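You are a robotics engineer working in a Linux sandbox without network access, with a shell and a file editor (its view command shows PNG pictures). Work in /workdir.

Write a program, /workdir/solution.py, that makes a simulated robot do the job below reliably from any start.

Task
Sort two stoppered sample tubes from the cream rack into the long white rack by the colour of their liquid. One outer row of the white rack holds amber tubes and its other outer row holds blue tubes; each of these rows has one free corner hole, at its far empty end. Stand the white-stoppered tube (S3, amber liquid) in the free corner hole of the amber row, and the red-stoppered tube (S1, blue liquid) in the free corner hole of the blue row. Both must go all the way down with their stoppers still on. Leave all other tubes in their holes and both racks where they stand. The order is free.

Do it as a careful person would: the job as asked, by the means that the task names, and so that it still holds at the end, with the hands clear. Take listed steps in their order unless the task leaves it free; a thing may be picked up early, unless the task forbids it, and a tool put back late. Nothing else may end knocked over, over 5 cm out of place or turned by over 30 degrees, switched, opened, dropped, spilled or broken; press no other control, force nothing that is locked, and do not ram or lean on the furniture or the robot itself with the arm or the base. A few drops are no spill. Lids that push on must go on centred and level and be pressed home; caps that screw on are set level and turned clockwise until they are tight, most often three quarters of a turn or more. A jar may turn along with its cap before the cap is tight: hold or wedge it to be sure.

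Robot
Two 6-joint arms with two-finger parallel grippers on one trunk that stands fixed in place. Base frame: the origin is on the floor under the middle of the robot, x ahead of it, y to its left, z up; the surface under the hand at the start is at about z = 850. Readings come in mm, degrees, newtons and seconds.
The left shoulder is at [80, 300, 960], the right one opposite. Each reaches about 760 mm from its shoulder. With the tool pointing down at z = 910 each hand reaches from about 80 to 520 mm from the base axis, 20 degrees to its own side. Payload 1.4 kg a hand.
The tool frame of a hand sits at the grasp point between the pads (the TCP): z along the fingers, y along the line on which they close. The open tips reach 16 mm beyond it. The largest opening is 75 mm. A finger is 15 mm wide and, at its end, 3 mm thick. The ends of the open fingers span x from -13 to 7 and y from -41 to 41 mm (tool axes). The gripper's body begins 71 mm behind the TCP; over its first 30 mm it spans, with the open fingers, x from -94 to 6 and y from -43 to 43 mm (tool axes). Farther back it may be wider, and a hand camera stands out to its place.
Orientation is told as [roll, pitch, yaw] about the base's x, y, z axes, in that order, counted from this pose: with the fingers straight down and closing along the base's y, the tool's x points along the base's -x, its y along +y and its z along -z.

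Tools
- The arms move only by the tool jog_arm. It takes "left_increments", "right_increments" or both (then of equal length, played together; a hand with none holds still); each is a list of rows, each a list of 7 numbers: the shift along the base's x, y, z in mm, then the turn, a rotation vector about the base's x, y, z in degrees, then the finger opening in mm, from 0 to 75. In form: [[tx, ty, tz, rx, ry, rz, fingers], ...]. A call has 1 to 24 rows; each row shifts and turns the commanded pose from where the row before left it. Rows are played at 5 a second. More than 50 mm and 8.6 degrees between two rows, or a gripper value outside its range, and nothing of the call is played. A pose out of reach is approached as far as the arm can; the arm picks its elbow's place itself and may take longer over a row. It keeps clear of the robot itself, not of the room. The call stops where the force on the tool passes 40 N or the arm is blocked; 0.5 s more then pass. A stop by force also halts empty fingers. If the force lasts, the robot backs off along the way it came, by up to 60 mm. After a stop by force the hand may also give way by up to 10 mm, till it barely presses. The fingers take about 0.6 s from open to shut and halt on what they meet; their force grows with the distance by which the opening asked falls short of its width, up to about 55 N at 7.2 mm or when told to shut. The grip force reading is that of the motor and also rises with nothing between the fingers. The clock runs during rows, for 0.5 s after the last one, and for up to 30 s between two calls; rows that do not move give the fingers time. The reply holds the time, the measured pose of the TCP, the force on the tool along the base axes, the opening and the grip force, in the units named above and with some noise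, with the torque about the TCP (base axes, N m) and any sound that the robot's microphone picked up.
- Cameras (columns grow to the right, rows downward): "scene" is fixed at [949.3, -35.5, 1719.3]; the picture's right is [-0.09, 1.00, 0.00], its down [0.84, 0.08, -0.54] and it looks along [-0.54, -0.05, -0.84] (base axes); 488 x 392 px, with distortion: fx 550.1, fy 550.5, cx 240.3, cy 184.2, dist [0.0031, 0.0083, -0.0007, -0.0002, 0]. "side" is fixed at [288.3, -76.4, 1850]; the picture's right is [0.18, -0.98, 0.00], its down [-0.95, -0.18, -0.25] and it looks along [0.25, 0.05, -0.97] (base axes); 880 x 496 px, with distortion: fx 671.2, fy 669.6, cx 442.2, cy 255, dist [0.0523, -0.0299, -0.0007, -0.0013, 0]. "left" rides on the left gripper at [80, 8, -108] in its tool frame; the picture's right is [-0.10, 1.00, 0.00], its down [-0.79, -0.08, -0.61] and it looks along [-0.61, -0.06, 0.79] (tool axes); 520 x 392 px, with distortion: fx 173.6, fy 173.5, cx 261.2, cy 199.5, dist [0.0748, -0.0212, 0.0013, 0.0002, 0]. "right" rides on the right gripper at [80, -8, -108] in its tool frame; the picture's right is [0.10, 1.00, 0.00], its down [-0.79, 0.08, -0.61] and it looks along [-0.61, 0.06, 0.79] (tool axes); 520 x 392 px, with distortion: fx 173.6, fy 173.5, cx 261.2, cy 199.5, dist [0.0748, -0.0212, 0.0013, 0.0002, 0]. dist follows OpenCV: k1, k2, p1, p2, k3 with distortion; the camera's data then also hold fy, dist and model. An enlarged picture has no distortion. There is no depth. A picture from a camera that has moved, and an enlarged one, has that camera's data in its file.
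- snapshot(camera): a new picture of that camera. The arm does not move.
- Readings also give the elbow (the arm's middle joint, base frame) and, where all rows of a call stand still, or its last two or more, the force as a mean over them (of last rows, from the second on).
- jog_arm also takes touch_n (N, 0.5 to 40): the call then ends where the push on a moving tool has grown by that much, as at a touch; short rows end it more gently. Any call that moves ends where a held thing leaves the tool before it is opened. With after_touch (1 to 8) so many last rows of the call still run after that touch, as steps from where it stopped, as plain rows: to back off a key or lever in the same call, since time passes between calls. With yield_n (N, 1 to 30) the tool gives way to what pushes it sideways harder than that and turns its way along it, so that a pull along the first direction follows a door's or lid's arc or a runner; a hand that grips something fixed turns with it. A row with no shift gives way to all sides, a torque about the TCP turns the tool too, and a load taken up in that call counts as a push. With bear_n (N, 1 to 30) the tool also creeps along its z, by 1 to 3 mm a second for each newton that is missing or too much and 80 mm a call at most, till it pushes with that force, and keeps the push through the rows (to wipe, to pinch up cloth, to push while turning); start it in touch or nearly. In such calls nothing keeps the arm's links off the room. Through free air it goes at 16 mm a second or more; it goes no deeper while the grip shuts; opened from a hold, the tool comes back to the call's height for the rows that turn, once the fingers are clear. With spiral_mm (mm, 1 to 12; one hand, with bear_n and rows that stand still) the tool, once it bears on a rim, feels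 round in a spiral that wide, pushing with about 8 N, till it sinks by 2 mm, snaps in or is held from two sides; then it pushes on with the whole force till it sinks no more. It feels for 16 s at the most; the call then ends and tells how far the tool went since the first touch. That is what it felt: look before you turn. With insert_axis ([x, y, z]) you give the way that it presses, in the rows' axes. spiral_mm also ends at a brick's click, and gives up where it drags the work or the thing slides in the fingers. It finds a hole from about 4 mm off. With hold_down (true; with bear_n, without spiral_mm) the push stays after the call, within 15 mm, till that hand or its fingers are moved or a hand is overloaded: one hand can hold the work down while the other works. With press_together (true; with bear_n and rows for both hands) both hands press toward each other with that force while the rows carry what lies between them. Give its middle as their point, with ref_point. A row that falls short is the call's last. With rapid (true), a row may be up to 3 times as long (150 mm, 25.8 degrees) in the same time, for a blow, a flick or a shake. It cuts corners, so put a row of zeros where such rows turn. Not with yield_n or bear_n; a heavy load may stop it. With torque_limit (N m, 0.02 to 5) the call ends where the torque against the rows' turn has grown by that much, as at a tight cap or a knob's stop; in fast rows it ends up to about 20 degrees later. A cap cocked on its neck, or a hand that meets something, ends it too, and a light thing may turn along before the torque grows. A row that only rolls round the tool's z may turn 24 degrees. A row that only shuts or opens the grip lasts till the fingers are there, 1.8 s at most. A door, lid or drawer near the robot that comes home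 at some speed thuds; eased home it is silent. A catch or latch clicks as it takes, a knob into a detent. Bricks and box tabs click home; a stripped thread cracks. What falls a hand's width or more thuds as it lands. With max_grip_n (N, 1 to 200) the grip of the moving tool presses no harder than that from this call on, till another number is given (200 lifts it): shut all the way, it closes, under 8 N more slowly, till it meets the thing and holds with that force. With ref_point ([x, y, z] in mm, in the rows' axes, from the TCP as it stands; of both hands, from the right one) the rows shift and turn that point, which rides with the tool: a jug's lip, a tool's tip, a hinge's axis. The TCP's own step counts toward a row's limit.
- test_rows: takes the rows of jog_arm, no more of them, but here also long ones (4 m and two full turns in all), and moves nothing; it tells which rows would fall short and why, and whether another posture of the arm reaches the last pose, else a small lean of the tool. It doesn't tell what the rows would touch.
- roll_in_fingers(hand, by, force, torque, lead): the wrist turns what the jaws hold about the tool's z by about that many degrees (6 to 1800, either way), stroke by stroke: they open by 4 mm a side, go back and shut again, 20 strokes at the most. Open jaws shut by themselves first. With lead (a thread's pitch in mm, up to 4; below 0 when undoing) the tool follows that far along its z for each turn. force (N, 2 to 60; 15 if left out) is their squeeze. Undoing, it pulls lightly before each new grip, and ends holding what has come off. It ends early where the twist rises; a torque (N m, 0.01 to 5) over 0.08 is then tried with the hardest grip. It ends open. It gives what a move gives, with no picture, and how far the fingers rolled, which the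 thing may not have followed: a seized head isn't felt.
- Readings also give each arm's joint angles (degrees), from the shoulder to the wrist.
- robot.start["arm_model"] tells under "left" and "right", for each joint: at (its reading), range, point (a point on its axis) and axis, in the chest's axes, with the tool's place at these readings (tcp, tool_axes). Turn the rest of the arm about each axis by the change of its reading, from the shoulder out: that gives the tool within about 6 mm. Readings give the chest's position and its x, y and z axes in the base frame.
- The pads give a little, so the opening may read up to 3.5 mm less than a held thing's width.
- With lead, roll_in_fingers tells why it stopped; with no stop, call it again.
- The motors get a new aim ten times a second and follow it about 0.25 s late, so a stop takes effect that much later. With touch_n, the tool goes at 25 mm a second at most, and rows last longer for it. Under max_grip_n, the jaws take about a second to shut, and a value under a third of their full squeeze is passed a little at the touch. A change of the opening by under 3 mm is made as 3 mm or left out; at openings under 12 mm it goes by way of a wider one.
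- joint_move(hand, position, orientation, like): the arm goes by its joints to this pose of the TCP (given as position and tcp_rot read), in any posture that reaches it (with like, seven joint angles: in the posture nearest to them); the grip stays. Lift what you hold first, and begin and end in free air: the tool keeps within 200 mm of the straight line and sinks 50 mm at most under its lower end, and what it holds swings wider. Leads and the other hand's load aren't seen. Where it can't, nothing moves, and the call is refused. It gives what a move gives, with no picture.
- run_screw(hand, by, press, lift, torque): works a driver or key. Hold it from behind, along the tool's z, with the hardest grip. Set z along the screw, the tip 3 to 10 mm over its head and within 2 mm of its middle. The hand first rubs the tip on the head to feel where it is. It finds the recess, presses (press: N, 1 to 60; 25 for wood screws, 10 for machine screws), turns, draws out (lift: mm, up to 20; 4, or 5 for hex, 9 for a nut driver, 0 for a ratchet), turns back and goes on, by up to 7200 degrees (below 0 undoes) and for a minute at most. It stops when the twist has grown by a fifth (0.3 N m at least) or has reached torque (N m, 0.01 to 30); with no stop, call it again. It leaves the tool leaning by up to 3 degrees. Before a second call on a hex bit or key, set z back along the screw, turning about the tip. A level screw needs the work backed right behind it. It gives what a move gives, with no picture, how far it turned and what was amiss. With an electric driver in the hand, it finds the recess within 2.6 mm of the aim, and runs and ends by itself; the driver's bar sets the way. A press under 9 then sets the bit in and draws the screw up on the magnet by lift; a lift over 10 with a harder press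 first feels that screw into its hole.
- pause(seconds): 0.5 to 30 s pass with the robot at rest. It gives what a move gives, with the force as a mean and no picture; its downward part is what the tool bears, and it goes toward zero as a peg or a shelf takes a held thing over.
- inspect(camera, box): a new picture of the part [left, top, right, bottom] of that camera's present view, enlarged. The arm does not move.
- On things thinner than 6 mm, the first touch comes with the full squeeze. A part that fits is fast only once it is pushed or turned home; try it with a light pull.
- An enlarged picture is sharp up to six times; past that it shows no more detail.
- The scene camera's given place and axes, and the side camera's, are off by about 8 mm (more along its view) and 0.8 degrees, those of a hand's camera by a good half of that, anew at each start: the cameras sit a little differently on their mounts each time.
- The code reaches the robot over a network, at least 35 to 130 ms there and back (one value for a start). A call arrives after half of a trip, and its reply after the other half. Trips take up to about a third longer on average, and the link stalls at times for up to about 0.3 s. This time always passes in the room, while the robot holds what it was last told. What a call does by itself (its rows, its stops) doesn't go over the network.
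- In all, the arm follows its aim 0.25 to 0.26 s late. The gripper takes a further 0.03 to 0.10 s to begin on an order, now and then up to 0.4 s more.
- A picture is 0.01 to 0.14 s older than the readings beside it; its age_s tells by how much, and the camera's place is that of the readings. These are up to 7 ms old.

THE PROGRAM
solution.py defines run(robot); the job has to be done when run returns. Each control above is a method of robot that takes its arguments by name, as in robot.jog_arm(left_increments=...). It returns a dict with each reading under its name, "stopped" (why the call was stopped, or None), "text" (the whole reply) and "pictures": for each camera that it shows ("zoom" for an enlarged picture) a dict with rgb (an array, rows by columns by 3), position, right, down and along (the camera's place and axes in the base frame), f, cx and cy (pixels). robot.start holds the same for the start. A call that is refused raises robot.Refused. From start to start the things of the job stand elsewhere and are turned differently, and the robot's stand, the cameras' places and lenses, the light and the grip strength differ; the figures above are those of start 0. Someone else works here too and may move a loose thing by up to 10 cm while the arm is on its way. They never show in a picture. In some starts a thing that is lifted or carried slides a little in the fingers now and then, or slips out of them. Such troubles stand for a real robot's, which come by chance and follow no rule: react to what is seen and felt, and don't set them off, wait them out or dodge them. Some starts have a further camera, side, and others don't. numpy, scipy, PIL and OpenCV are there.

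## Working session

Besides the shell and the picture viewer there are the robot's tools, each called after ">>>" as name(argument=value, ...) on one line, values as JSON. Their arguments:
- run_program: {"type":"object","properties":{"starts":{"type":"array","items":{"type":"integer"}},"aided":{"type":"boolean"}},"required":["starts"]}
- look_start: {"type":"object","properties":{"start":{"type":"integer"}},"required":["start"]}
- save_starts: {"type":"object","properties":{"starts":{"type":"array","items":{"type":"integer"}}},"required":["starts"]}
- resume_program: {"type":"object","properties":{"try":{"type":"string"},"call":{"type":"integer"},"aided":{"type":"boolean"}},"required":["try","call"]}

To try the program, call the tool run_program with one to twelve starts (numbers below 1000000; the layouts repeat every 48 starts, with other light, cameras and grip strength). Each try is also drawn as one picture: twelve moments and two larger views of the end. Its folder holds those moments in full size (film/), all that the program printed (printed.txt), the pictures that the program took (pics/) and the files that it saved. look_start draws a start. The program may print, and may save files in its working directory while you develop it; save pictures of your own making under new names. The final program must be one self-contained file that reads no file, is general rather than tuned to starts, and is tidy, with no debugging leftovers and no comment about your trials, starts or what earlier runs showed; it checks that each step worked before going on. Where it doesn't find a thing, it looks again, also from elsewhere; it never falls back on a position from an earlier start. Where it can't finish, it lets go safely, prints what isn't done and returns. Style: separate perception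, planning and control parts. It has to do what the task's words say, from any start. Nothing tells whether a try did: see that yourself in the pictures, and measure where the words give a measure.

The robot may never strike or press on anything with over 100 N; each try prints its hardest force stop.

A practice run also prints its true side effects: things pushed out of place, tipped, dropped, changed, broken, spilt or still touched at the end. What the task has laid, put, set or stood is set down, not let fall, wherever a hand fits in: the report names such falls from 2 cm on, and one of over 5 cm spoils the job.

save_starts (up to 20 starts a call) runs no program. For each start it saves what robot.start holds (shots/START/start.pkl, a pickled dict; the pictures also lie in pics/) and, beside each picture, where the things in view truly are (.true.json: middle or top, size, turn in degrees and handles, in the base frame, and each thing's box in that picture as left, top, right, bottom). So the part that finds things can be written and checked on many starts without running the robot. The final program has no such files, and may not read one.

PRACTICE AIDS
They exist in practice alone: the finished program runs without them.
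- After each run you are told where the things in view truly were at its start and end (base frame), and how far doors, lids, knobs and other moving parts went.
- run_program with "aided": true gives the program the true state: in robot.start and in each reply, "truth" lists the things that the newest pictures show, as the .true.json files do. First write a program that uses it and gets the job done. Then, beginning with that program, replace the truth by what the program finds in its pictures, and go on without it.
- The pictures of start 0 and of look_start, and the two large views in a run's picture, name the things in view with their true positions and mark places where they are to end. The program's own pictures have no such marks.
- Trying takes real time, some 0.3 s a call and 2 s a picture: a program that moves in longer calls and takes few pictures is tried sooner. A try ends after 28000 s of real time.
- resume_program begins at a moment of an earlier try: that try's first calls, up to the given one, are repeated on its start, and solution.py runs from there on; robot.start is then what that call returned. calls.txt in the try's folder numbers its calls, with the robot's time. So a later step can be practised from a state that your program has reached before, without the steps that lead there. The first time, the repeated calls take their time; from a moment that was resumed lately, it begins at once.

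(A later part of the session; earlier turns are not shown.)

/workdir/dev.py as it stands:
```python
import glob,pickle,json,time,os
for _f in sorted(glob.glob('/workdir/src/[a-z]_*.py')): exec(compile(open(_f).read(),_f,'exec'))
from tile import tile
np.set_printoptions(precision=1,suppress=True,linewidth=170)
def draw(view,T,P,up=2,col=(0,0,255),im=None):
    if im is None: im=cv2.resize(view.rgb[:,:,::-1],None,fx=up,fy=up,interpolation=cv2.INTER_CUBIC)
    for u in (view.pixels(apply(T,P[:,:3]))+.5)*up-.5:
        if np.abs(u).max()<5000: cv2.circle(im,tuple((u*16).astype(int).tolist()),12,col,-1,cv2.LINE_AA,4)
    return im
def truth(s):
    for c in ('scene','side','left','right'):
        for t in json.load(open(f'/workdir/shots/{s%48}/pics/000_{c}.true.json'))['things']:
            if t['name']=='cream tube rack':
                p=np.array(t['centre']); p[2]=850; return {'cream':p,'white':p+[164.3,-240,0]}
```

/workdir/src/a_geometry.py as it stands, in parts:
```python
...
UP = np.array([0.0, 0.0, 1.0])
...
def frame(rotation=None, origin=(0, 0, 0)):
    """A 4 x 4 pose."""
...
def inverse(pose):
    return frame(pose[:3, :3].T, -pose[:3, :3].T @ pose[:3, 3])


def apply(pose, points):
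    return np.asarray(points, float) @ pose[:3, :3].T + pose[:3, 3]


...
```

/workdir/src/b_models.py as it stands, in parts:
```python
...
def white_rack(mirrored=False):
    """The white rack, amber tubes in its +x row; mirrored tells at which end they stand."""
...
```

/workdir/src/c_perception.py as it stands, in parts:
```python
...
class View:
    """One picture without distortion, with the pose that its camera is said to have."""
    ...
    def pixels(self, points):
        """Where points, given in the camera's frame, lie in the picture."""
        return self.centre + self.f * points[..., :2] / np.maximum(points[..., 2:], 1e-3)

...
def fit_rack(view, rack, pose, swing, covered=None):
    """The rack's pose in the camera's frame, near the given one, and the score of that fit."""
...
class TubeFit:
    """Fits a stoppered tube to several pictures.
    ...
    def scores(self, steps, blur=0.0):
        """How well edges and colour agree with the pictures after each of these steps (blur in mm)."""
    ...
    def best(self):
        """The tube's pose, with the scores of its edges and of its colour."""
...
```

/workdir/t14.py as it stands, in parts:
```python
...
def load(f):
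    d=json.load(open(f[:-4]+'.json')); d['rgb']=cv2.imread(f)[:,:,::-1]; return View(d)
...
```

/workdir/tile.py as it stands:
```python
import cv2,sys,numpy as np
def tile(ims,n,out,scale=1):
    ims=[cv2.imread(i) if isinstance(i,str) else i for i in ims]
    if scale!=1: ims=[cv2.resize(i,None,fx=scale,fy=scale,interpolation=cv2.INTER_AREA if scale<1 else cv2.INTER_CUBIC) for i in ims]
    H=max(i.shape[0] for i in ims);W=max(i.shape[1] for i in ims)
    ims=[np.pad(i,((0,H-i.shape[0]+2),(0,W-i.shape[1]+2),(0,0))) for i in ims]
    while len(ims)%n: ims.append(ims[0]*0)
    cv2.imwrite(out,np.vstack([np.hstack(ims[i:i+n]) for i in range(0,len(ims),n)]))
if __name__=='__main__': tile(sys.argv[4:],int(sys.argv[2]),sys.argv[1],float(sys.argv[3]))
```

View /workdir/start0/pics/000_side.png

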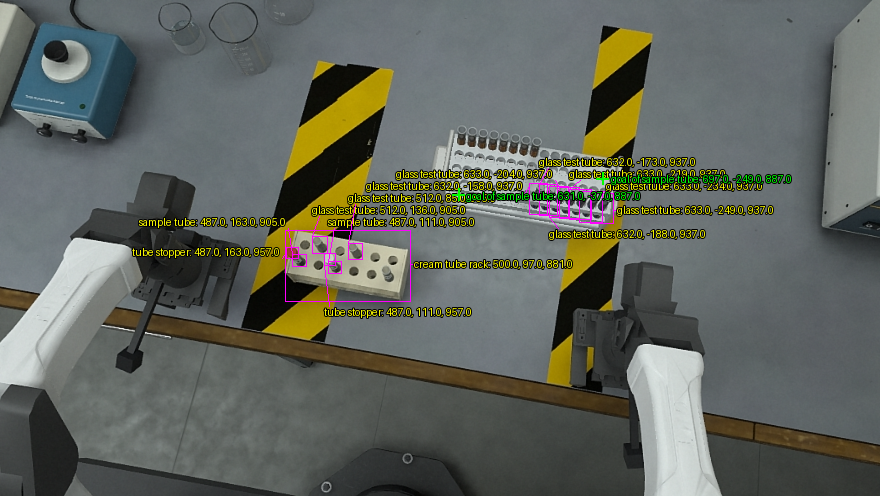

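```bash
cd /workdir; cat > t19.py <<'EOF'
from dev import *
ims=[]
for s in (12,9,0,4,26,7):
    O=pickle.load(open(f'runs/022_start{s}/out.pkl','rb'))
    for r in O:
        T=r['tube']; print(s,r['side'],r['colour'],r['tag'],'tip',T[:3,3]-np.r_[r['hole'],103],'lean',np.degrees(T[:2,2]),'hole',np.array(r['hole']))
        tr=r['scene_truth']; tr=tr['things'] if isinstance(tr,dict) else tr
        if r['tag']==2:
            for t in tr:
                if 'sample' in t['name'] or 'stopper' in t['name']: print('     ',{k:v for k,v in t.items() if k not in('box',)})
    r=O[-1]; ims.append(np.ascontiguousarray(r['scene']['rgb'][:,:,::-1]))
tile(ims,3,'v/a.png',1.0)
EOF
python3 t19.py
```

```text
12 {'position': array([ 218.8,  145.9, 2178.4]), 'right': array([-0.4, -0.9,  0. ]), 'down': array([-0.9,  0.4, -0.2]), 'along': array([ 0.2, -0.1, -1. ]), 'f': 4031.2, 'cx': 853.7, 'cy': 557.9, 'age_s': 0.044, 'rgb': array([[[  9,  11,   8],
        [  8,  10,   7],
        [  7,  10,   6],
        ...,
        [158, 177, 186],
        [158, 177, 186],
        [158, 176, 186]],

       [[  8,  11,   7],
        [  8,  10,   7],
        [  8,  11,   7],
        ...,
        [159, 178, 186],
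        [158, 177, 186],
        [157, 176, 186]],

       [[  7,  10,   6],
        [  7,   9,   6],
        [  8,  10,   7],
        ...,
        [158, 177, 186],
        [158, 176, 186],
        [157, 176, 185]],

       ...,

       [[146, 130,   1],
        [146, 129,   1],
        [146, 129,   1],
        ...,
        [103, 116, 124],
        [102, 115, 124],
        [100, 114, 123]],

       [[146, 130,   1],
        [147, 130,   1],
        [147, 130,   1],
        ...,
        [101, 114, 123],
        [101, 115, 124],
        [101, 114, 123]],

       [[148, 131,   1],
        [146, 130,   0],
        [146, 130,   0],
        ...,
        [101, 115, 123],
        [101, 116, 124],
        [103, 116, 126]]], shape=(497, 880, 3), dtype=uint8)} 0 0 tip [ 0.9 -0.7 21.2] lean [-0.  0.] hole [-32.8 106. ]
12 {'position': array([ 218.8,  145.9, 2178.4]), 'right': array([-0.4, -0.9,  0. ]), 'down': array([-0.9,  0.4, -0.2]), 'along': array([ 0.2, -0.1, -1. ]), 'f': 4031.2, 'cx': 853.7, 'cy': 557.9, 'age_s': 0.045, 'rgb': array([[[  6,   8,   5],
        [  7,   9,   6],
        [  8,  10,   7],
        ...,
        [159, 177, 187],
        [158, 176, 186],
        [157, 177, 186]],

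       [[  7,  10,   7],
        [  7,   9,   6],
        [  6,   9,   6],
        ...,
        [160, 178, 188],
        [159, 177, 186],
        [158, 177, 186]],

       [[  7,  10,   7],
        [  8,  10,   8],
        [  8,  10,   8],
        ...,
        [160, 177, 187],
        [158, 176, 185],
        [158, 175, 185]],

       ...,

       [[146, 130,   0],
        [147, 130,   1],
        [146, 129,   0],
        ...,
        [100, 115, 122],
        [101, 116, 124],
        [102, 117, 124]],

       [[146, 130,   0],
        [146, 129,   0],
        [146, 130,   0],
        ...,
        [100, 114, 122],
        [100, 115, 122],
        [101, 115, 123]],

       [[147, 132,   0],
        [145, 129,   0],
        [145, 130,   0],
        ...,
        [ 99, 113, 122],
        [100, 115, 123],
        [101, 116, 125]]], shape=(497, 880, 3), dtype=uint8)} 0 1 tip [ 0.2  0.4 10.7] lean [-0.  -0.1] hole [-32.8 106. ]
12 {'position': array([ 218.8,  145.9, 2178.4]), 'right': array([-0.4, -0.9,  0. ]), 'down': array([-0.9,  0.4, -0.2]), 'along': array([ 0.2, -0.1, -1. ]), 'f': 4031.2, 'cx': 853.7, 'cy': 557.9, 'age_s': 0.047, 'rgb': array([[[  8,   9,   7],
        [  8,  10,   6],
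        [  7,   9,   6],
        ...,
        [157, 175, 184],
        [158, 175, 185],
        [156, 174, 185]],

       [[  7,   9,   7],
        [  8,  10,   7],
        [  8,   9,   6],
        ...,
        [157, 175, 185],
        [158, 176, 186],
        [157, 175, 185]],

       [[  6,   8,   5],
        [  8,  10,   7],
        [  8,  10,   7],
        ...,
        [157, 176, 185],
        [159, 178, 186],
        [158, 176, 185]],

       ...,

       [[144, 128,   0],
        [145, 129,   0],
        [145, 128,   0],
        ...,
        [103, 116, 124],
        [103, 115, 124],
        [103, 116, 125]],

       [[147, 131,   1],
        [146, 130,   1],
        [146, 130,   0],
        ...,
        [102, 116, 124],
        [103, 116, 124],
        [103, 116, 125]],

       [[148, 132,   1],
        [145, 130,   0],
        [145, 131,   0],
        ...,
        [103, 115, 124],
        [102, 116, 124],
        [103, 116, 124]]], shape=(497, 880, 3), dtype=uint8)} 0 2 tip [-0.   0.8  5.2] lean [ 0.  -0.1] hole [-32.8 106. ]
      {'name': 'sample tube', 'centre': [485.0, 251.0, 905.0], 'size': [12.0, 12.0, 100.0], 'yaw': -89.0, 'tilt': 1, 'foot_top_z': [855.0, 955.0]}
      {'name': 'sample tube', 'centre': [629.0, 104.0, 1008.0], 'size': [12.0, 12.0, 100.0], 'yaw': -101.0, 'tilt': 1, 'foot_top_z': [958.0, 1058.0]}
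      {'name': 'tube stopper', 'centre': [630.0, 104.0, 1060.0], 'size': [14.0, 14.0, 19.0], 'yaw': -101.0, 'tilt': 1, 'foot_top_z': [1050.0, 1069.0]}
9 {'position': array([ 167.4, -181.3, 1799.2]), 'right': array([ 0.6, -0.8,  0. ]), 'down': array([-0.7, -0.6, -0.3]), 'along': array([ 0.3,  0.2, -0.9]), 'f': 4031.9, 'cx': 88.9, 'cy': 717.7, 'age_s': 0.091, 'rgb': array([[[ 52,  53,  52],
        [ 54,  54,  55],
        [ 54,  52,  55],
        ...,
        [130, 126, 124],
        [131, 127, 124],
        [133, 128, 126]],

       [[ 50,  52,  50],
        [ 51,  53,  54],
        [ 53,  52,  54],
        ...,
        [131, 128, 123],
        [132, 128, 124],
        [134, 128, 124]],

       [[ 51,  52,  51],
        [ 52,  53,  55],
        [ 52,  53,  54],
        ...,
        [130, 126, 121],
        [130, 125, 122],
        [131, 125, 122]],

       ...,

       [[117, 113, 110],
        [117, 114, 111],
        [117, 114, 110],
        ...,
        [221, 210, 204],
        [220, 210, 203],
        [220, 211, 203]],

       [[119, 115, 111],
        [118, 115, 111],
        [118, 115, 111],
        ...,
        [218, 209, 202],
        [219, 210, 202],
        [219, 210, 202]],

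       [[119, 115, 110],
        [118, 115, 110],
        [118, 116, 111],
        ...,
        [218, 209, 202],
        [222, 212, 204],
        [218, 209, 202]]], shape=(497, 880, 3), dtype=uint8)} 0 0 tip [ 0.1  0.1 17.7] lean [ 0.2 -0.2] hole [-32.8 106. ]
9 {'position': array([ 167.4, -181.3, 1799.2]), 'right': array([ 0.6, -0.8,  0. ]), 'down': array([-0.7, -0.6, -0.3]), 'along': array([ 0.3,  0.2, -0.9]), 'f': 4031.9, 'cx': 88.9, 'cy': 717.7, 'age_s': 0.095, 'rgb': array([[[ 50,  49,  51],
        [ 54,  54,  54],
        [ 56,  54,  56],
        ...,
        [132, 127, 124],
        [133, 127, 126],
        [133, 130, 126]],

       [[ 55,  56,  56],
        [ 53,  54,  53],
        [ 55,  54,  54],
        ...,
        [130, 126, 123],
        [132, 126, 124],
        [133, 129, 126]],

       [[ 54,  56,  56],
        [ 54,  54,  55],
        [ 58,  57,  58],
        ...,
        [130, 126, 123],
        [131, 127, 123],
        [133, 129, 124]],

       ...,

       [[120, 117, 113],
        [118, 114, 109],
        [118, 113, 108],
        ...,
        [221, 210, 205],
        [220, 210, 204],
        [220, 212, 204]],

       [[120, 116, 111],
        [118, 114, 110],
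        [117, 113, 109],
        ...,
        [222, 212, 206],
        [223, 213, 207],
        [221, 212, 205]],

       [[119, 115, 110],
        [119, 116, 114],
        [118, 115, 112],
        ...,
        [222, 213, 206],
        [224, 215, 209],
        [223, 214, 207]]], shape=(497, 880, 3), dtype=uint8)} 0 1 tip [ 0.  -0.2 11.4] lean [ 0.  -0.1] hole [-32.8 106. ]
9 {'position': array([ 167.4, -181.3, 1799.2]), 'right': array([ 0.6, -0.8,  0. ]), 'down': array([-0.7, -0.6, -0.3]), 'along': array([ 0.3,  0.2, -0.9]), 'f': 4031.9, 'cx': 88.9, 'cy': 717.7, 'age_s': 0.096, 'rgb': array([[[ 56,  55,  56],
        [ 55,  56,  55],
        [ 54,  53,  54],
        ...,
        [131, 127, 123],
        [134, 130, 126],
        [134, 129, 125]],

       [[ 56,  54,  56],
        [ 54,  54,  53],
        [ 54,  53,  53],
        ...,
        [132, 127, 125],
        [134, 130, 126],
        [132, 129, 125]],

       [[ 55,  54,  54],
        [ 55,  52,  53],
        [ 56,  54,  54],
        ...,
        [132, 127, 124],
        [135, 130, 126],
        [132, 128, 125]],

       ...,

       [[120, 116, 112],
        [120, 116, 112],
        [118, 112, 109],
        ...,
        [218, 209, 202],
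        [221, 213, 205],
        [221, 212, 205]],

       [[118, 114, 109],
        [117, 113, 109],
        [117, 114, 109],
        ...,
        [217, 208, 202],
        [220, 212, 204],
        [221, 213, 206]],

       [[120, 115, 111],
        [119, 116, 112],
        [119, 117, 110],
        ...,
        [217, 208, 202],
        [219, 209, 201],
        [221, 213, 204]]], shape=(497, 880, 3), dtype=uint8)} 0 2 tip [-0.4 -0.2  5. ] lean [-0. -0.] hole [-32.8 106. ]
      {'name': 'sample tube', 'centre': [381.0, 154.0, 905.0], 'size': [12.0, 12.0, 100.0], 'yaw': -89.0, 'tilt': 1, 'foot_top_z': [855.0, 955.0]}
      {'name': 'sample tube', 'centre': [525.0, 6.0, 1008.0], 'size': [12.0, 12.0, 100.0], 'yaw': -130.0, 'tilt': 0, 'foot_top_z': [958.0, 1058.0]}
      {'name': 'tube stopper', 'centre': [525.0, 6.0, 1060.0], 'size': [14.0, 14.0, 19.0], 'yaw': -130.0, 'tilt': 0, 'foot_top_z': [1050.0, 1069.0]}
0 {'position': array([ 288.3,  -76.4, 1850. ]), 'right': array([ 0.2, -1. ,  0. ]), 'down': array([-1. , -0.2, -0.3]), 'along': array([ 0.2,  0. , -1. ]), 'f': 4029.7, 'cx': 368.6, 'cy': 788.1, 'age_s': 0.109, 'rgb': array([[[ 13,  15,  16],
        [114, 119, 121],
        [ 88,  94,  97],
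        ...,
        [ 96, 104, 104],
        [ 93, 100, 101],
        [ 92,  98, 100]],

       [[ 46,  50,  52],
        [103, 109, 111],
        [ 88,  94,  97],
        ...,
        [ 94, 103, 103],
        [ 93, 101, 101],
        [ 92,  99, 100]],

       [[105, 110, 113],
        [ 92,  97, 100],
        [ 91,  97, 100],
        ...,
        [ 93, 102, 103],
        [ 93, 101, 101],
        [ 92, 100, 100]],

       ...,

       [[ 95, 103, 103],
        [ 95, 102, 104],
        [ 94, 103, 103],
        ...,
        [135, 142, 141],
        [133, 138, 140],
        [113, 119, 119]],

       [[ 95, 102, 103],
        [ 95, 102, 103],
        [ 95, 103, 104],
        ...,
        [115, 122, 122],
        [110, 116, 117],
        [113, 119, 119]],

       [[ 94,  99, 101],
        [ 95, 101, 103],
        [ 97, 105, 106],
        ...,
        [111, 118, 119],
        [129, 135, 135],
        [137, 142, 143]]], shape=(497, 880, 3), dtype=uint8)} 0 0 tip [ 0.3 -0.6 20. ] lean [-0.1 -0.2] hole [-32.8 106. ]
0 {'position': array([ 288.3,  -76.4, 1850. ]), 'right': array([ 0.2, -1. ,  0. ]), 'down': array([-1. , -0.2, -0.3]), 'along': array([ 0.2,  0. , -1. ]), 'f': 4029.7, 'cx': 368.6, 'cy': 788.1, 'age_s': 0.07, 'rgb': array([[[ 13,  16,  17],
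        [114, 118, 121],
        [ 90,  94,  98],
        ...,
        [ 93, 100, 101],
        [ 92,  99, 102],
        [ 93,  99, 102]],

       [[ 50,  53,  57],
        [105, 109, 113],
        [ 92,  96, 101],
        ...,
        [ 91,  99, 101],
        [ 93, 100, 102],
        [ 94, 100, 102]],

       [[108, 112, 115],
        [ 93,  98, 101],
        [ 93,  98, 102],
        ...,
        [ 91,  99, 100],
        [ 92, 100, 102],
        [ 93, 101, 103]],

       ...,

       [[ 96, 103, 104],
        [ 95, 102, 104],
        [ 95, 102, 103],
        ...,
        [134, 143, 141],
        [132, 140, 141],
        [109, 116, 117]],

       [[ 95, 102, 103],
        [ 95, 103, 104],
        [ 94, 101, 103],
        ...,
        [115, 122, 122],
        [110, 116, 117],
        [112, 118, 119]],

       [[ 94, 102, 102],
        [ 97, 105, 105],
        [ 97, 105, 104],
        ...,
        [109, 116, 115],
        [125, 130, 131],
        [135, 141, 141]]], shape=(497, 880, 3), dtype=uint8)} 0 1 tip [-0.2  0.2 10.3] lean [ 0.  -0.2] hole [-32.8 106. ]
0 {'position': array([ 288.3,  -76.4, 1850. ]), 'right': array([ 0.2, -1. ,  0. ]), 'down': array([-1. , -0.2, -0.3]), 'along': array([ 0.2,  0. , -1. ]), 'f': 4029.7, 'cx': 368.6, 'cy': 788.1, 'age_s': 0.098, 'rgb': array([[[ 10,  13,  14],
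        [115, 120, 122],
        [ 92,  96, 100],
        ...,
        [ 92, 100, 102],
        [ 92, 100, 102],
        [ 93, 102, 103]],

       [[ 48,  52,  53],
        [105, 110, 112],
        [ 91,  96, 100],
        ...,
        [ 94, 100, 102],
        [ 93, 100, 103],
        [ 94, 101, 103]],

       [[107, 111, 115],
        [ 92,  97, 101],
        [ 93,  98, 103],
        ...,
        [ 95, 102, 104],
        [ 92, 100, 102],
        [ 91,  99, 101]],

       ...,

       [[ 94, 101, 102],
        [ 95, 102, 104],
        [ 97, 102, 104],
        ...,
        [136, 143, 143],
        [133, 140, 139],
        [112, 117, 118]],

       [[ 94, 102, 103],
        [ 94, 102, 103],
        [ 96, 102, 104],
        ...,
        [115, 122, 121],
        [108, 114, 115],
        [111, 116, 118]],

       [[ 96, 103, 104],
        [ 94, 102, 103],
        [ 94, 101, 102],
        ...,
        [110, 118, 117],
        [122, 129, 129],
        [131, 137, 137]]], shape=(497, 880, 3), dtype=uint8)} 0 2 tip [0.1 0.8 5.2] lean [-0.1 -0.1] hole [-32.8 106. ]
      {'name': 'sample tube', 'centre': [486.0, 108.0, 905.0], 'size': [12.0, 12.0, 100.0], 'yaw': -89.0, 'tilt': 1, 'foot_top_z': [855.0, 955.0]}
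      {'name': 'sample tube', 'centre': [630.0, -36.0, 1008.0], 'size': [12.0, 12.0, 100.0], 'yaw': -89.0, 'tilt': 0, 'foot_top_z': [958.0, 1058.0]}
      {'name': 'tube stopper', 'centre': [630.0, -37.0, 1060.0], 'size': [14.0, 14.0, 19.0], 'yaw': -89.0, 'tilt': 0, 'foot_top_z': [1050.0, 1070.0]}
4 {'position': array([ 467.3, -268.5, 1853.7]), 'right': array([1. , 0.1, 0. ]), 'down': array([ 0.1, -1. , -0.2]), 'along': array([-0. ,  0.2, -1. ]), 'f': 3906.9, 'cx': -193.7, 'cy': 147.1, 'age_s': 0.118, 'rgb': array([[[ 46,  51,  52],
        [ 49,  53,  56],
        [ 48,  50,  53],
        ...,
        [ 92,  95, 101],
        [ 89,  93, 102],
        [ 87,  92,  99]],

       [[ 50,  55,  56],
        [ 49,  53,  54],
        [ 48,  50,  53],
        ...,
        [ 93,  99, 104],
        [ 90,  96, 102],
        [ 88,  94, 101]],

       [[ 51,  53,  58],
        [ 48,  51,  54],
        [ 49,  53,  56],
        ...,
        [ 93,  99, 102],
        [ 92,  99, 103],
        [ 92,  98, 103]],

       ...,

       [[ 83,  90,  96],
        [ 81,  88,  93],
        [ 81,  88,  92],
        ...,
        [ 96, 104, 105],
        [ 98, 105, 106],
        [ 99, 107, 108]],

       [[ 81,  91,  92],
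        [ 83,  90,  93],
        [ 84,  90,  95],
        ...,
        [ 93, 103, 104],
        [ 95, 102, 106],
        [ 97, 106, 108]],

       [[ 82,  89,  90],
        [ 84,  88,  92],
        [ 83,  88,  93],
        ...,
        [ 95, 105, 105],
        [ 95, 102, 104],
        [ 91,  98, 100]]], shape=(497, 880, 3), dtype=uint8)} 1 0 tip [ 0.3 -0.  18.6] lean [-0.1 -0.3] hole [  32.8 -106. ]
4 {'position': array([ 467.3, -268.5, 1853.7]), 'right': array([1. , 0.1, 0. ]), 'down': array([ 0.1, -1. , -0.2]), 'along': array([-0. ,  0.2, -1. ]), 'f': 3906.9, 'cx': -193.7, 'cy': 147.1, 'age_s': 0.084, 'rgb': array([[[ 55,  58,  59],
        [ 54,  55,  59],
        [ 53,  56,  57],
        ...,
        [ 94,  97, 105],
        [ 94, 101, 106],
        [ 93, 100, 106]],

       [[ 52,  54,  56],
        [ 50,  52,  55],
        [ 49,  53,  54],
        ...,
        [ 94,  99, 104],
        [ 91,  97, 102],
        [ 92,  98, 102]],

       [[ 54,  57,  58],
        [ 51,  52,  55],
        [ 48,  50,  52],
        ...,
        [ 95, 100, 104],
        [ 92,  98, 102],
        [ 92,  97, 101]],

       ...,

       [[ 85,  89,  92],
        [ 84,  90,  94],
        [ 83,  89,  93],
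        ...,
        [ 96, 102, 104],
        [ 94, 100, 103],
        [ 95, 103, 105]],

       [[ 80,  86,  89],
        [ 80,  87,  91],
        [ 83,  89,  94],
        ...,
        [ 98, 106, 107],
        [ 97, 105, 107],
        [100, 107, 111]],

       [[ 75,  84,  87],
        [ 80,  85,  89],
        [ 82,  88,  93],
        ...,
        [101, 108, 108],
        [100, 107, 108],
        [101, 107, 110]]], shape=(497, 880, 3), dtype=uint8)} 1 1 tip [-0.1 -0.6 12. ] lean [ 0.3 -0.1] hole [  32.8 -106. ]
4 {'position': array([ 467.3, -268.5, 1853.7]), 'right': array([1. , 0.1, 0. ]), 'down': array([ 0.1, -1. , -0.2]), 'along': array([-0. ,  0.2, -1. ]), 'f': 3906.9, 'cx': -193.7, 'cy': 147.1, 'age_s': 0.119, 'rgb': array([[[ 57,  62,  62],
        [ 50,  54,  58],
        [ 48,  51,  53],
        ...,
        [ 89,  95,  98],
        [ 88,  94, 100],
        [ 89,  95,  98]],

       [[ 54,  59,  60],
        [ 45,  50,  53],
        [ 48,  51,  52],
        ...,
        [ 92,  99, 103],
        [ 90,  95, 100],
        [ 88,  95,  98]],

       [[ 52,  57,  58],
        [ 48,  53,  54],
        [ 49,  53,  53],
        ...,
        [ 93, 100, 105],
        [ 92,  97, 103],
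        [ 91,  97, 101]],

       ...,

       [[ 81,  86,  92],
        [ 81,  86,  91],
        [ 80,  87,  90],
        ...,
        [100, 106, 108],
        [101, 107, 110],
        [100, 107, 110]],

       [[ 80,  86,  90],
        [ 81,  86,  90],
        [ 77,  82,  86],
        ...,
        [ 97, 101, 106],
        [ 96, 102, 107],
        [ 97, 104, 107]],

       [[ 78,  86,  90],
        [ 78,  85,  89],
        [ 77,  84,  86],
        ...,
        [ 97, 102, 106],
        [ 95, 101, 105],
        [ 98, 104, 107]]], shape=(497, 880, 3), dtype=uint8)} 1 2 tip [ 0.3 -0.6  5.6] lean [ 0.1 -0.1] hole [  32.8 -106. ]
      {'name': 'sample tube', 'centre': [580.0, -70.0, 1008.0], 'size': [12.0, 12.0, 100.0], 'yaw': -103.0, 'tilt': 0, 'foot_top_z': [958.0, 1058.0]}
      {'name': 'sample tube', 'centre': [432.0, 127.0, 905.0], 'size': [12.0, 12.0, 100.0], 'yaw': -89.0, 'tilt': 2, 'foot_top_z': [855.0, 955.0]}
      {'name': 'tube stopper', 'centre': [580.0, -70.0, 1060.0], 'size': [14.0, 14.0, 19.0], 'yaw': -103.0, 'tilt': 0, 'foot_top_z': [1051.0, 1070.0]}
26 {'position': array([ 310.3,  233.6, 2019.8]), 'right': array([-0.1, -1. ,  0. ]), 'down': array([-1. ,  0.1, -0.2]), 'along': array([ 0.2, -0. , -1. ]), 'f': 4038.6, 'cx': 2.8, 'cy': 967.9, 'age_s': 0.014, 'rgb': array([[[124, 114, 110],
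        [122, 114, 108],
        [121, 113, 107],
        ...,
        [119, 114, 105],
        [118, 113, 107],
        [118, 114, 108]],

       [[122, 113, 107],
        [121, 113, 107],
        [121, 113, 107],
        ...,
        [119, 114, 106],
        [117, 112, 106],
        [118, 112, 108]],

       [[121, 113, 105],
        [120, 113, 106],
        [121, 113, 106],
        ...,
        [117, 112, 104],
        [116, 112, 104],
        [118, 113, 106]],

       ...,

       [[198, 186, 173],
        [198, 186, 174],
        [198, 186, 174],
        ...,
        [124, 117, 110],
        [126, 119, 111],
        [124, 118, 111]],

       [[197, 185, 174],
        [198, 186, 174],
        [199, 187, 175],
        ...,
        [123, 117, 110],
        [124, 118, 110],
        [124, 117, 110]],

       [[196, 184, 171],
        [197, 186, 173],
        [199, 187, 175],
        ...,
        [123, 117, 110],
        [125, 118, 111],
        [126, 119, 111]]], shape=(497, 880, 3), dtype=uint8)} 1 0 tip [ 0.7  0.5 19.7] lean [0.  0.2] hole [  32.8 -106. ]
26 {'position': array([ 310.3,  233.6, 2019.8]), 'right': array([-0.1, -1. ,  0. ]), 'down': array([-1. ,  0.1, -0.2]), 'along': array([ 0.2, -0. , -1. ]), 'f': 4038.6, 'cx': 2.8, 'cy': 967.9, 'age_s': 0.029, 'rgb': array([[[120, 111, 106],
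        [121, 112, 107],
        [121, 112, 107],
        ...,
        [120, 114, 106],
        [117, 112, 104],
        [117, 113, 105]],

       [[121, 112, 106],
        [121, 112, 106],
        [121, 112, 106],
        ...,
        [119, 113, 106],
        [119, 113, 106],
        [118, 113, 106]],

       [[121, 114, 107],
        [121, 113, 107],
        [121, 113, 107],
        ...,
        [119, 113, 106],
        [117, 111, 104],
        [117, 112, 103]],

       ...,

       [[196, 185, 171],
        [196, 185, 172],
        [197, 185, 174],
        ...,
        [123, 116, 108],
        [125, 118, 111],
        [127, 121, 114]],

       [[195, 183, 171],
        [197, 185, 173],
        [197, 186, 174],
        ...,
        [123, 117, 108],
        [124, 119, 111],
        [125, 120, 112]],

       [[199, 187, 176],
        [200, 187, 176],
        [197, 184, 173],
        ...,
        [124, 118, 109],
        [124, 119, 112],
        [126, 120, 113]]], shape=(497, 880, 3), dtype=uint8)} 1 1 tip [-0.3  0.9 11.9] lean [0.4 0.3] hole [  32.8 -106. ]
26 {'position': array([ 310.3,  233.6, 2019.8]), 'right': array([-0.1, -1. ,  0. ]), 'down': array([-1. ,  0.1, -0.2]), 'along': array([ 0.2, -0. , -1. ]), 'f': 4038.6, 'cx': 2.8, 'cy': 967.9, 'age_s': 0.039, 'rgb': array([[[116, 109, 102],
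        [120, 112, 105],
        [121, 113, 106],
        ...,
        [119, 112, 107],
        [119, 114, 107],
        [120, 115, 107]],

       [[118, 111, 105],
        [121, 113, 106],
        [121, 113, 106],
        ...,
        [120, 113, 107],
        [118, 113, 104],
        [119, 113, 105]],

       [[119, 112, 106],
        [121, 114, 106],
        [121, 113, 107],
        ...,
        [119, 113, 106],
        [118, 113, 105],
        [119, 112, 106]],

       ...,

       [[196, 183, 172],
        [198, 185, 174],
        [198, 185, 173],
        ...,
        [125, 118, 111],
        [126, 120, 114],
        [126, 119, 114]],

       [[197, 185, 173],
        [197, 184, 173],
        [197, 185, 173],
        ...,
        [124, 119, 112],
        [124, 119, 112],
        [124, 118, 112]],

       [[199, 186, 173],
        [197, 184, 173],
        [196, 183, 172],
        ...,
        [126, 120, 114],
        [125, 118, 113],
        [124, 116, 111]]], shape=(497, 880, 3), dtype=uint8)} 1 2 tip [0.6 1.1 6.2] lean [-0.   0.3] hole [  32.8 -106. ]
      {'name': 'sample tube', 'centre': [647.0, 78.0, 1009.0], 'size': [12.0, 12.0, 100.0], 'yaw': -130.0, 'tilt': 0, 'foot_top_z': [959.0, 1059.0]}
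      {'name': 'sample tube', 'centre': [435.0, 490.0, 905.0], 'size': [12.0, 12.0, 100.0], 'yaw': -90.0, 'tilt': 1, 'foot_top_z': [855.0, 955.0]}
      {'name': 'tube stopper', 'centre': [648.0, 78.0, 1061.0], 'size': [14.0, 14.0, 19.0], 'yaw': -130.0, 'tilt': 0, 'foot_top_z': [1051.0, 1070.0]}
7 {'position': array([ 184.7,   66.2, 1997.2]), 'right': array([ 0.2, -1. ,  0. ]), 'down': array([-0.9, -0.2, -0.3]), 'along': array([ 0.3,  0.1, -1. ]), 'f': 4035.2, 'cx': 856.8, 'cy': 677.9, 'age_s': 0.107, 'rgb': array([[[ 84,  89,  85],
        [ 87,  90,  88],
        [ 88,  90,  88],
        ...,
        [ 91,  93,  91],
        [ 91,  93,  91],
        [ 90,  93,  91]],

       [[ 86,  89,  88],
        [ 87,  89,  88],
        [ 87,  90,  88],
        ...,
        [ 92,  95,  92],
        [ 92,  95,  93],
        [ 90,  94,  92]],

       [[ 88,  91,  90],
        [ 90,  92,  91],
        [ 88,  91,  90],
        ...,
        [ 92,  96,  92],
        [ 91,  95,  93],
        [ 89,  94,  92]],

       ...,

       [[ 54,  55,  53],
        [ 55,  56,  54],
        [ 55,  57,  53],
        ...,
        [115, 120, 118],
        [116, 120, 118],
        [117, 121, 118]],

       [[ 55,  55,  53],
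        [ 54,  55,  53],
        [ 55,  57,  53],
        ...,
        [115, 120, 117],
        [116, 120, 118],
        [115, 120, 117]],

       [[ 54,  55,  52],
        [ 54,  56,  53],
        [ 55,  57,  54],
        ...,
        [116, 121, 119],
        [117, 122, 119],
        [117, 120, 119]]], shape=(497, 880, 3), dtype=uint8)} 0 0 tip [ 0.4  0.3 21.3] lean [ 0.2 -0.3] hole [-32.8 106. ]
7 {'position': array([ 184.7,   66.2, 1997.2]), 'right': array([ 0.2, -1. ,  0. ]), 'down': array([-0.9, -0.2, -0.3]), 'along': array([ 0.3,  0.1, -1. ]), 'f': 4035.2, 'cx': 856.8, 'cy': 677.9, 'age_s': 0.11, 'rgb': array([[[ 89,  91,  90],
        [ 89,  92,  90],
        [ 89,  92,  91],
        ...,
        [ 90,  93,  90],
        [ 90,  93,  91],
        [ 90,  92,  89]],

       [[ 92,  93,  92],
        [ 88,  90,  88],
        [ 88,  91,  90],
        ...,
        [ 91,  94,  91],
        [ 93,  94,  93],
        [ 93,  95,  94]],

       [[ 88,  91,  89],
        [ 88,  90,  88],
        [ 88,  90,  89],
        ...,
        [ 91,  93,  90],
        [ 93,  96,  94],
        [ 93,  95,  93]],

       ...,

       [[ 70,  69,  66],
        [ 71,  70,  67],
        [ 71,  70,  67],
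        ...,
        [114, 120, 117],
        [116, 121, 118],
        [118, 123, 120]],

       [[ 70,  70,  66],
        [ 71,  71,  68],
        [ 72,  71,  68],
        ...,
        [115, 120, 117],
        [116, 121, 118],
        [119, 124, 121]],

       [[ 70,  71,  66],
        [ 71,  71,  68],
        [ 72,  71,  68],
        ...,
        [117, 121, 119],
        [118, 123, 121],
        [117, 123, 120]]], shape=(497, 880, 3), dtype=uint8)} 0 1 tip [ 0.3 -0.6 11.4] lean [-0.3  0.1] hole [-32.8 106. ]
7 {'position': array([ 184.7,   66.2, 1997.2]), 'right': array([ 0.2, -1. ,  0. ]), 'down': array([-0.9, -0.2, -0.3]), 'along': array([ 0.3,  0.1, -1. ]), 'f': 4035.2, 'cx': 856.8, 'cy': 677.9, 'age_s': 0.115, 'rgb': array([[[ 83,  89,  87],
        [ 85,  90,  87],
        [ 87,  90,  88],
        ...,
        [ 92,  93,  91],
        [ 93,  94,  92],
        [ 92,  94,  94]],

       [[ 86,  90,  88],
        [ 85,  90,  87],
        [ 86,  90,  87],
        ...,
        [ 91,  94,  91],
        [ 91,  94,  92],
        [ 92,  95,  94]],

       [[ 88,  91,  89],
        [ 88,  90,  89],
        [ 87,  90,  88],
        ...,
        [ 91,  95,  92],
        [ 91,  95,  92],
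        [ 92,  95,  93]],

       ...,

       [[ 67,  68,  63],
        [ 68,  68,  64],
        [ 69,  68,  65],
        ...,
        [118, 122, 119],
        [115, 121, 117],
        [115, 121, 117]],

       [[ 70,  71,  66],
        [ 69,  69,  66],
        [ 70,  71,  66],
        ...,
        [116, 121, 118],
        [116, 120, 119],
        [115, 120, 118]],

       [[ 70,  70,  66],
        [ 67,  67,  64],
        [ 68,  69,  65],
        ...,
        [118, 121, 120],
        [116, 119, 118],
        [117, 119, 119]]], shape=(497, 880, 3), dtype=uint8)} 0 2 tip [0.4 0.4 3.7] lean [-0.1 -0. ] hole [-32.8 106. ]
      {'name': 'sample tube', 'centre': [435.0, 404.0, 905.0], 'size': [12.0, 12.0, 100.0], 'yaw': -89.0, 'tilt': 1, 'foot_top_z': [855.0, 955.0]}
      {'name': 'sample tube', 'centre': [580.0, 258.0, 1006.0], 'size': [12.0, 12.0, 100.0], 'yaw': -117.0, 'tilt': 1, 'foot_top_z': [956.0, 1056.0]}
      {'name': 'tube stopper', 'centre': [580.0, 258.0, 1058.0], 'size': [14.0, 14.0, 19.0], 'yaw': -117.0, 'tilt': 1, 'foot_top_z': [1049.0, 1068.0]}
```

View /workdir/v/a.png

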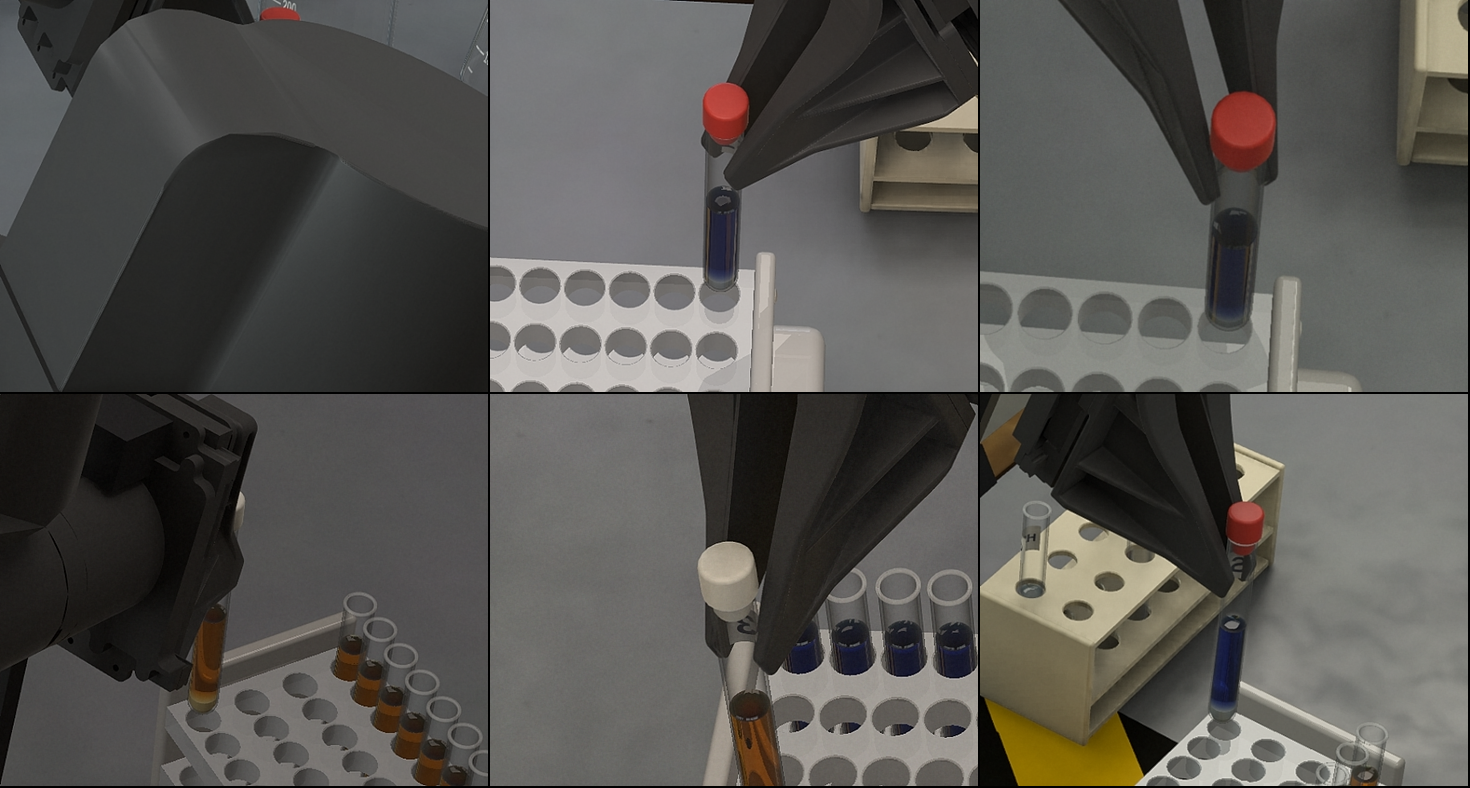

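```bash
cd /workdir; cat > t20.py <<'EOF'
from dev import *
white=white_rack(); ims=[]
for s in (12,9,0,4,26,7):
    O=pickle.load(open(f'runs/022_start{s}/out.pkl','rb')); W=O[0]['W']; cams={}
    for cam in ('scene','side'):
        v=View(O[0][cam+'_rack']); pose,sc=fit_rack(v,white,inverse(v.pose)@W,0.03)
        print(s,cam,'rack',round(sc,2),'eye',inverse(pose)[:3,3]); 
        if sc>.5: cams[cam]=pose
    for r in O:
        hole=np.r_[r['hole'],103]; hole[0]/=1.015
        T=r['tube']; hand=inverse(r['rack_in_cam']); base=[(View(r['all']),hand)]
        out=f"  {r['tag']} one: {T[:3,3]-hole} {np.degrees(T[:2,2])}"
        for cam in cams:
            v=View(r[cam]); pose,sc=fit_rack(v,white,cams[cam],0.0)
            pivot=T@frame(None,50*UP)
            F=TubeFit(base+[(v,inverse(cams[cam]))],r['colour'],T,pivot,(1.5,1.5,1,.02,.02,.001)); P,e,c=F.best()
            e2=TubeFit([(v,inverse(cams[cam]))],r['colour'],P,pivot,(1,)*6).scores(np.zeros((1,6)))[0][0]
            out+=f" | {cam} {P[:3,3]-hole} {np.degrees(P[:2,2])} e {e:.2f} {e2:.2f}"
            if r['tag']==1 and cam=='side':
                im=draw(v,cams[cam]@P,F.sights[1][2],up=1); u=v.pixels(apply(cams[cam]@P,50*UP)).astype(int); u=np.clip(u,(200,150),(680,346)); ims.append(im[u[1]-150:u[1]+150,u[0]-200:u[0]+200])
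        print(out)
tile(ims,3,'v/a.png',1.2)
EOF
python3 t20.py
```

```text
12 scene rack 0.05 eye [-469.6 -597.3  654.7]
12 side rack 0.65 eye [-436.3  167.8 1314.4]
  0 one: [ 0.4 -0.7 21.2] [-0.  0.] | side [ 0.2 -1.  21.5] [0.9 0.2] e 0.48 0.09
  1 one: [-0.3  0.4 10.7] [-0.  -0.1] | side [-1.1  0.2 10.6] [0.1 0.4] e 0.47 0.08
  2 one: [-0.5  0.8  5.2] [ 0.  -0.1] | side [-1.   0.2  5.1] [0.  0.9] e 0.48 0.08
9 scene rack 0.84 eye [ 522.5  119.1 1074.3]
9 side rack 0.91 eye [-393.7  -84.1  940.9]
  0 one: [-0.4  0.1 17.7] [ 0.2 -0.2] | scene [-0.4 -0.2 17.6] [-0.1  0.4] e 0.81 0.74 | side [-0.4 -0.2 17.6] [-0.2 -0.3] e 0.78 0.69
  1 one: [-0.5 -0.2 11.4] [ 0.  -0.1] | scene [-0.5 -0.4 11.3] [-0.3  0.5] e 0.77 0.70 | side [-0.2 -0.5 11.4] [-0.5 -0.2] e 0.76 0.70
  2 one: [-0.8 -0.2  5. ] [-0. -0.] | scene [-0.9 -0.5  4.9] [-0.3  0.5] e 0.77 0.72 | side [-1.1 -0.2  5. ] [-0.2 -0.3] e 0.76 0.71
0 scene rack 0.76 eye [291.  100.1 880.1]
0 side rack 0.54 eye [-373.2   68.3  996.8]
  0 one: [-0.2 -0.6 20. ] [-0.1 -0.2] | scene [-0.1 -0.7 20.1] [-0.5 -0.3] e 0.77 0.66 | side [ 0.9  0.1 20.2] [-0.9 -1. ] e 0.49 0.10
  1 one: [-0.7  0.2 10.3] [ 0.  -0.2] | scene [-1.  -0.3 10.2] [-0.1  0. ] e 0.77 0.69 | side [-0.6  0.3 10.3] [-0.3 -0.6] e 0.46 0.08
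  2 one: [-0.4  0.8  5.2] [-0.1 -0.1] | scene [-0.5  0.7  5.3] [-0.2 -0.2] e 0.78 0.68 | side [1.8 2.  5.6] [-0.9 -0.7] e 0.49 0.11
4 scene rack 0.82 eye [ 515.3  623.7 1033.5]
4 side rack 0.62 eye [ 140.2   77.7 1009.1]
  0 one: [ 0.8 -0.  18.6] [-0.1 -0.3] | scene [ 0.8 -0.1 18.8] [-0.5 -0.2] e 0.66 0.47 | side [-1.5 -1.2 19.1] [ 0.9 -0.3] e 0.52 0.22
  1 one: [ 0.4 -0.6 12. ] [ 0.3 -0.1] | scene [ 0.6 -0.4 12.1] [-0.2 -0.2] e 0.66 0.46 | side [-0.7 -1.4 12.3] [ 0.8 -0.1] e 0.54 0.27
  2 one: [ 0.8 -0.6  5.6] [ 0.1 -0.1] | scene [ 1.  -0.5  5.6] [-0.3 -0.1] e 0.64 0.40 | side [-0.5 -1.4  5.9] [ 0.8 -0.2] e 0.57 0.30
26 scene rack 1.07 eye [551.2  51.8 830.8]
26 side rack 0.52 eye [-294.2   48.1 1160.4]
  0 one: [ 1.2  0.5 19.7] [0.  0.2] | scene [-0.2  0.7 19.6] [0.2 0.5] e 0.77 0.69 | side [ 3.1 -0.6 20.1] [-0.7  0.7] e 0.48 0.09
  1 one: [ 0.2  0.9 11.9] [0.4 0.3] | scene [-1.1  1.2 11.7] [0.4 0.3] e 0.75 0.67 | side [ 2.6 -0.3 12.4] [-0.4  0.6] e 0.45 0.05
  2 one: [1.1 1.1 6.2] [-0.   0.3] | scene [0.2 1.4 6.1] [-0.1  0.2] e 0.77 0.66 | side [1.3 0.9 6.3] [0.  0.1] e 0.46 0.08
7 scene rack 0.96 eye [ 452.5 -800.8 1020.8]
7 side rack 0.78 eye [-420.3  -85.6 1135.7]
  0 one: [-0.1  0.3 21.3] [ 0.2 -0.3] | scene [-1.9  0.8 21.1] [ 0.9 -1.4] e 0.76 0.68 | side [ 0.5 -0.1 21.3] [-0.2 -0.3] e 0.52 0.13
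  1 one: [-0.1 -0.6 11.4] [-0.3  0.1] | scene [-1.7 -0.  11.2] [ 0.3 -0.9] e 0.79 0.70 | side [-1.5 -0.3 11.1] [ 0.2 -0.2] e 0.55 0.18
  2 one: [-0.1  0.4  3.7] [-0.1 -0. ] | scene [-1.7  0.8  3.4] [ 0.5 -0.8] e 0.78 0.67 | side [-1.7  0.8  3.5] [ 0.6 -0.6] e 0.56 0.19
```

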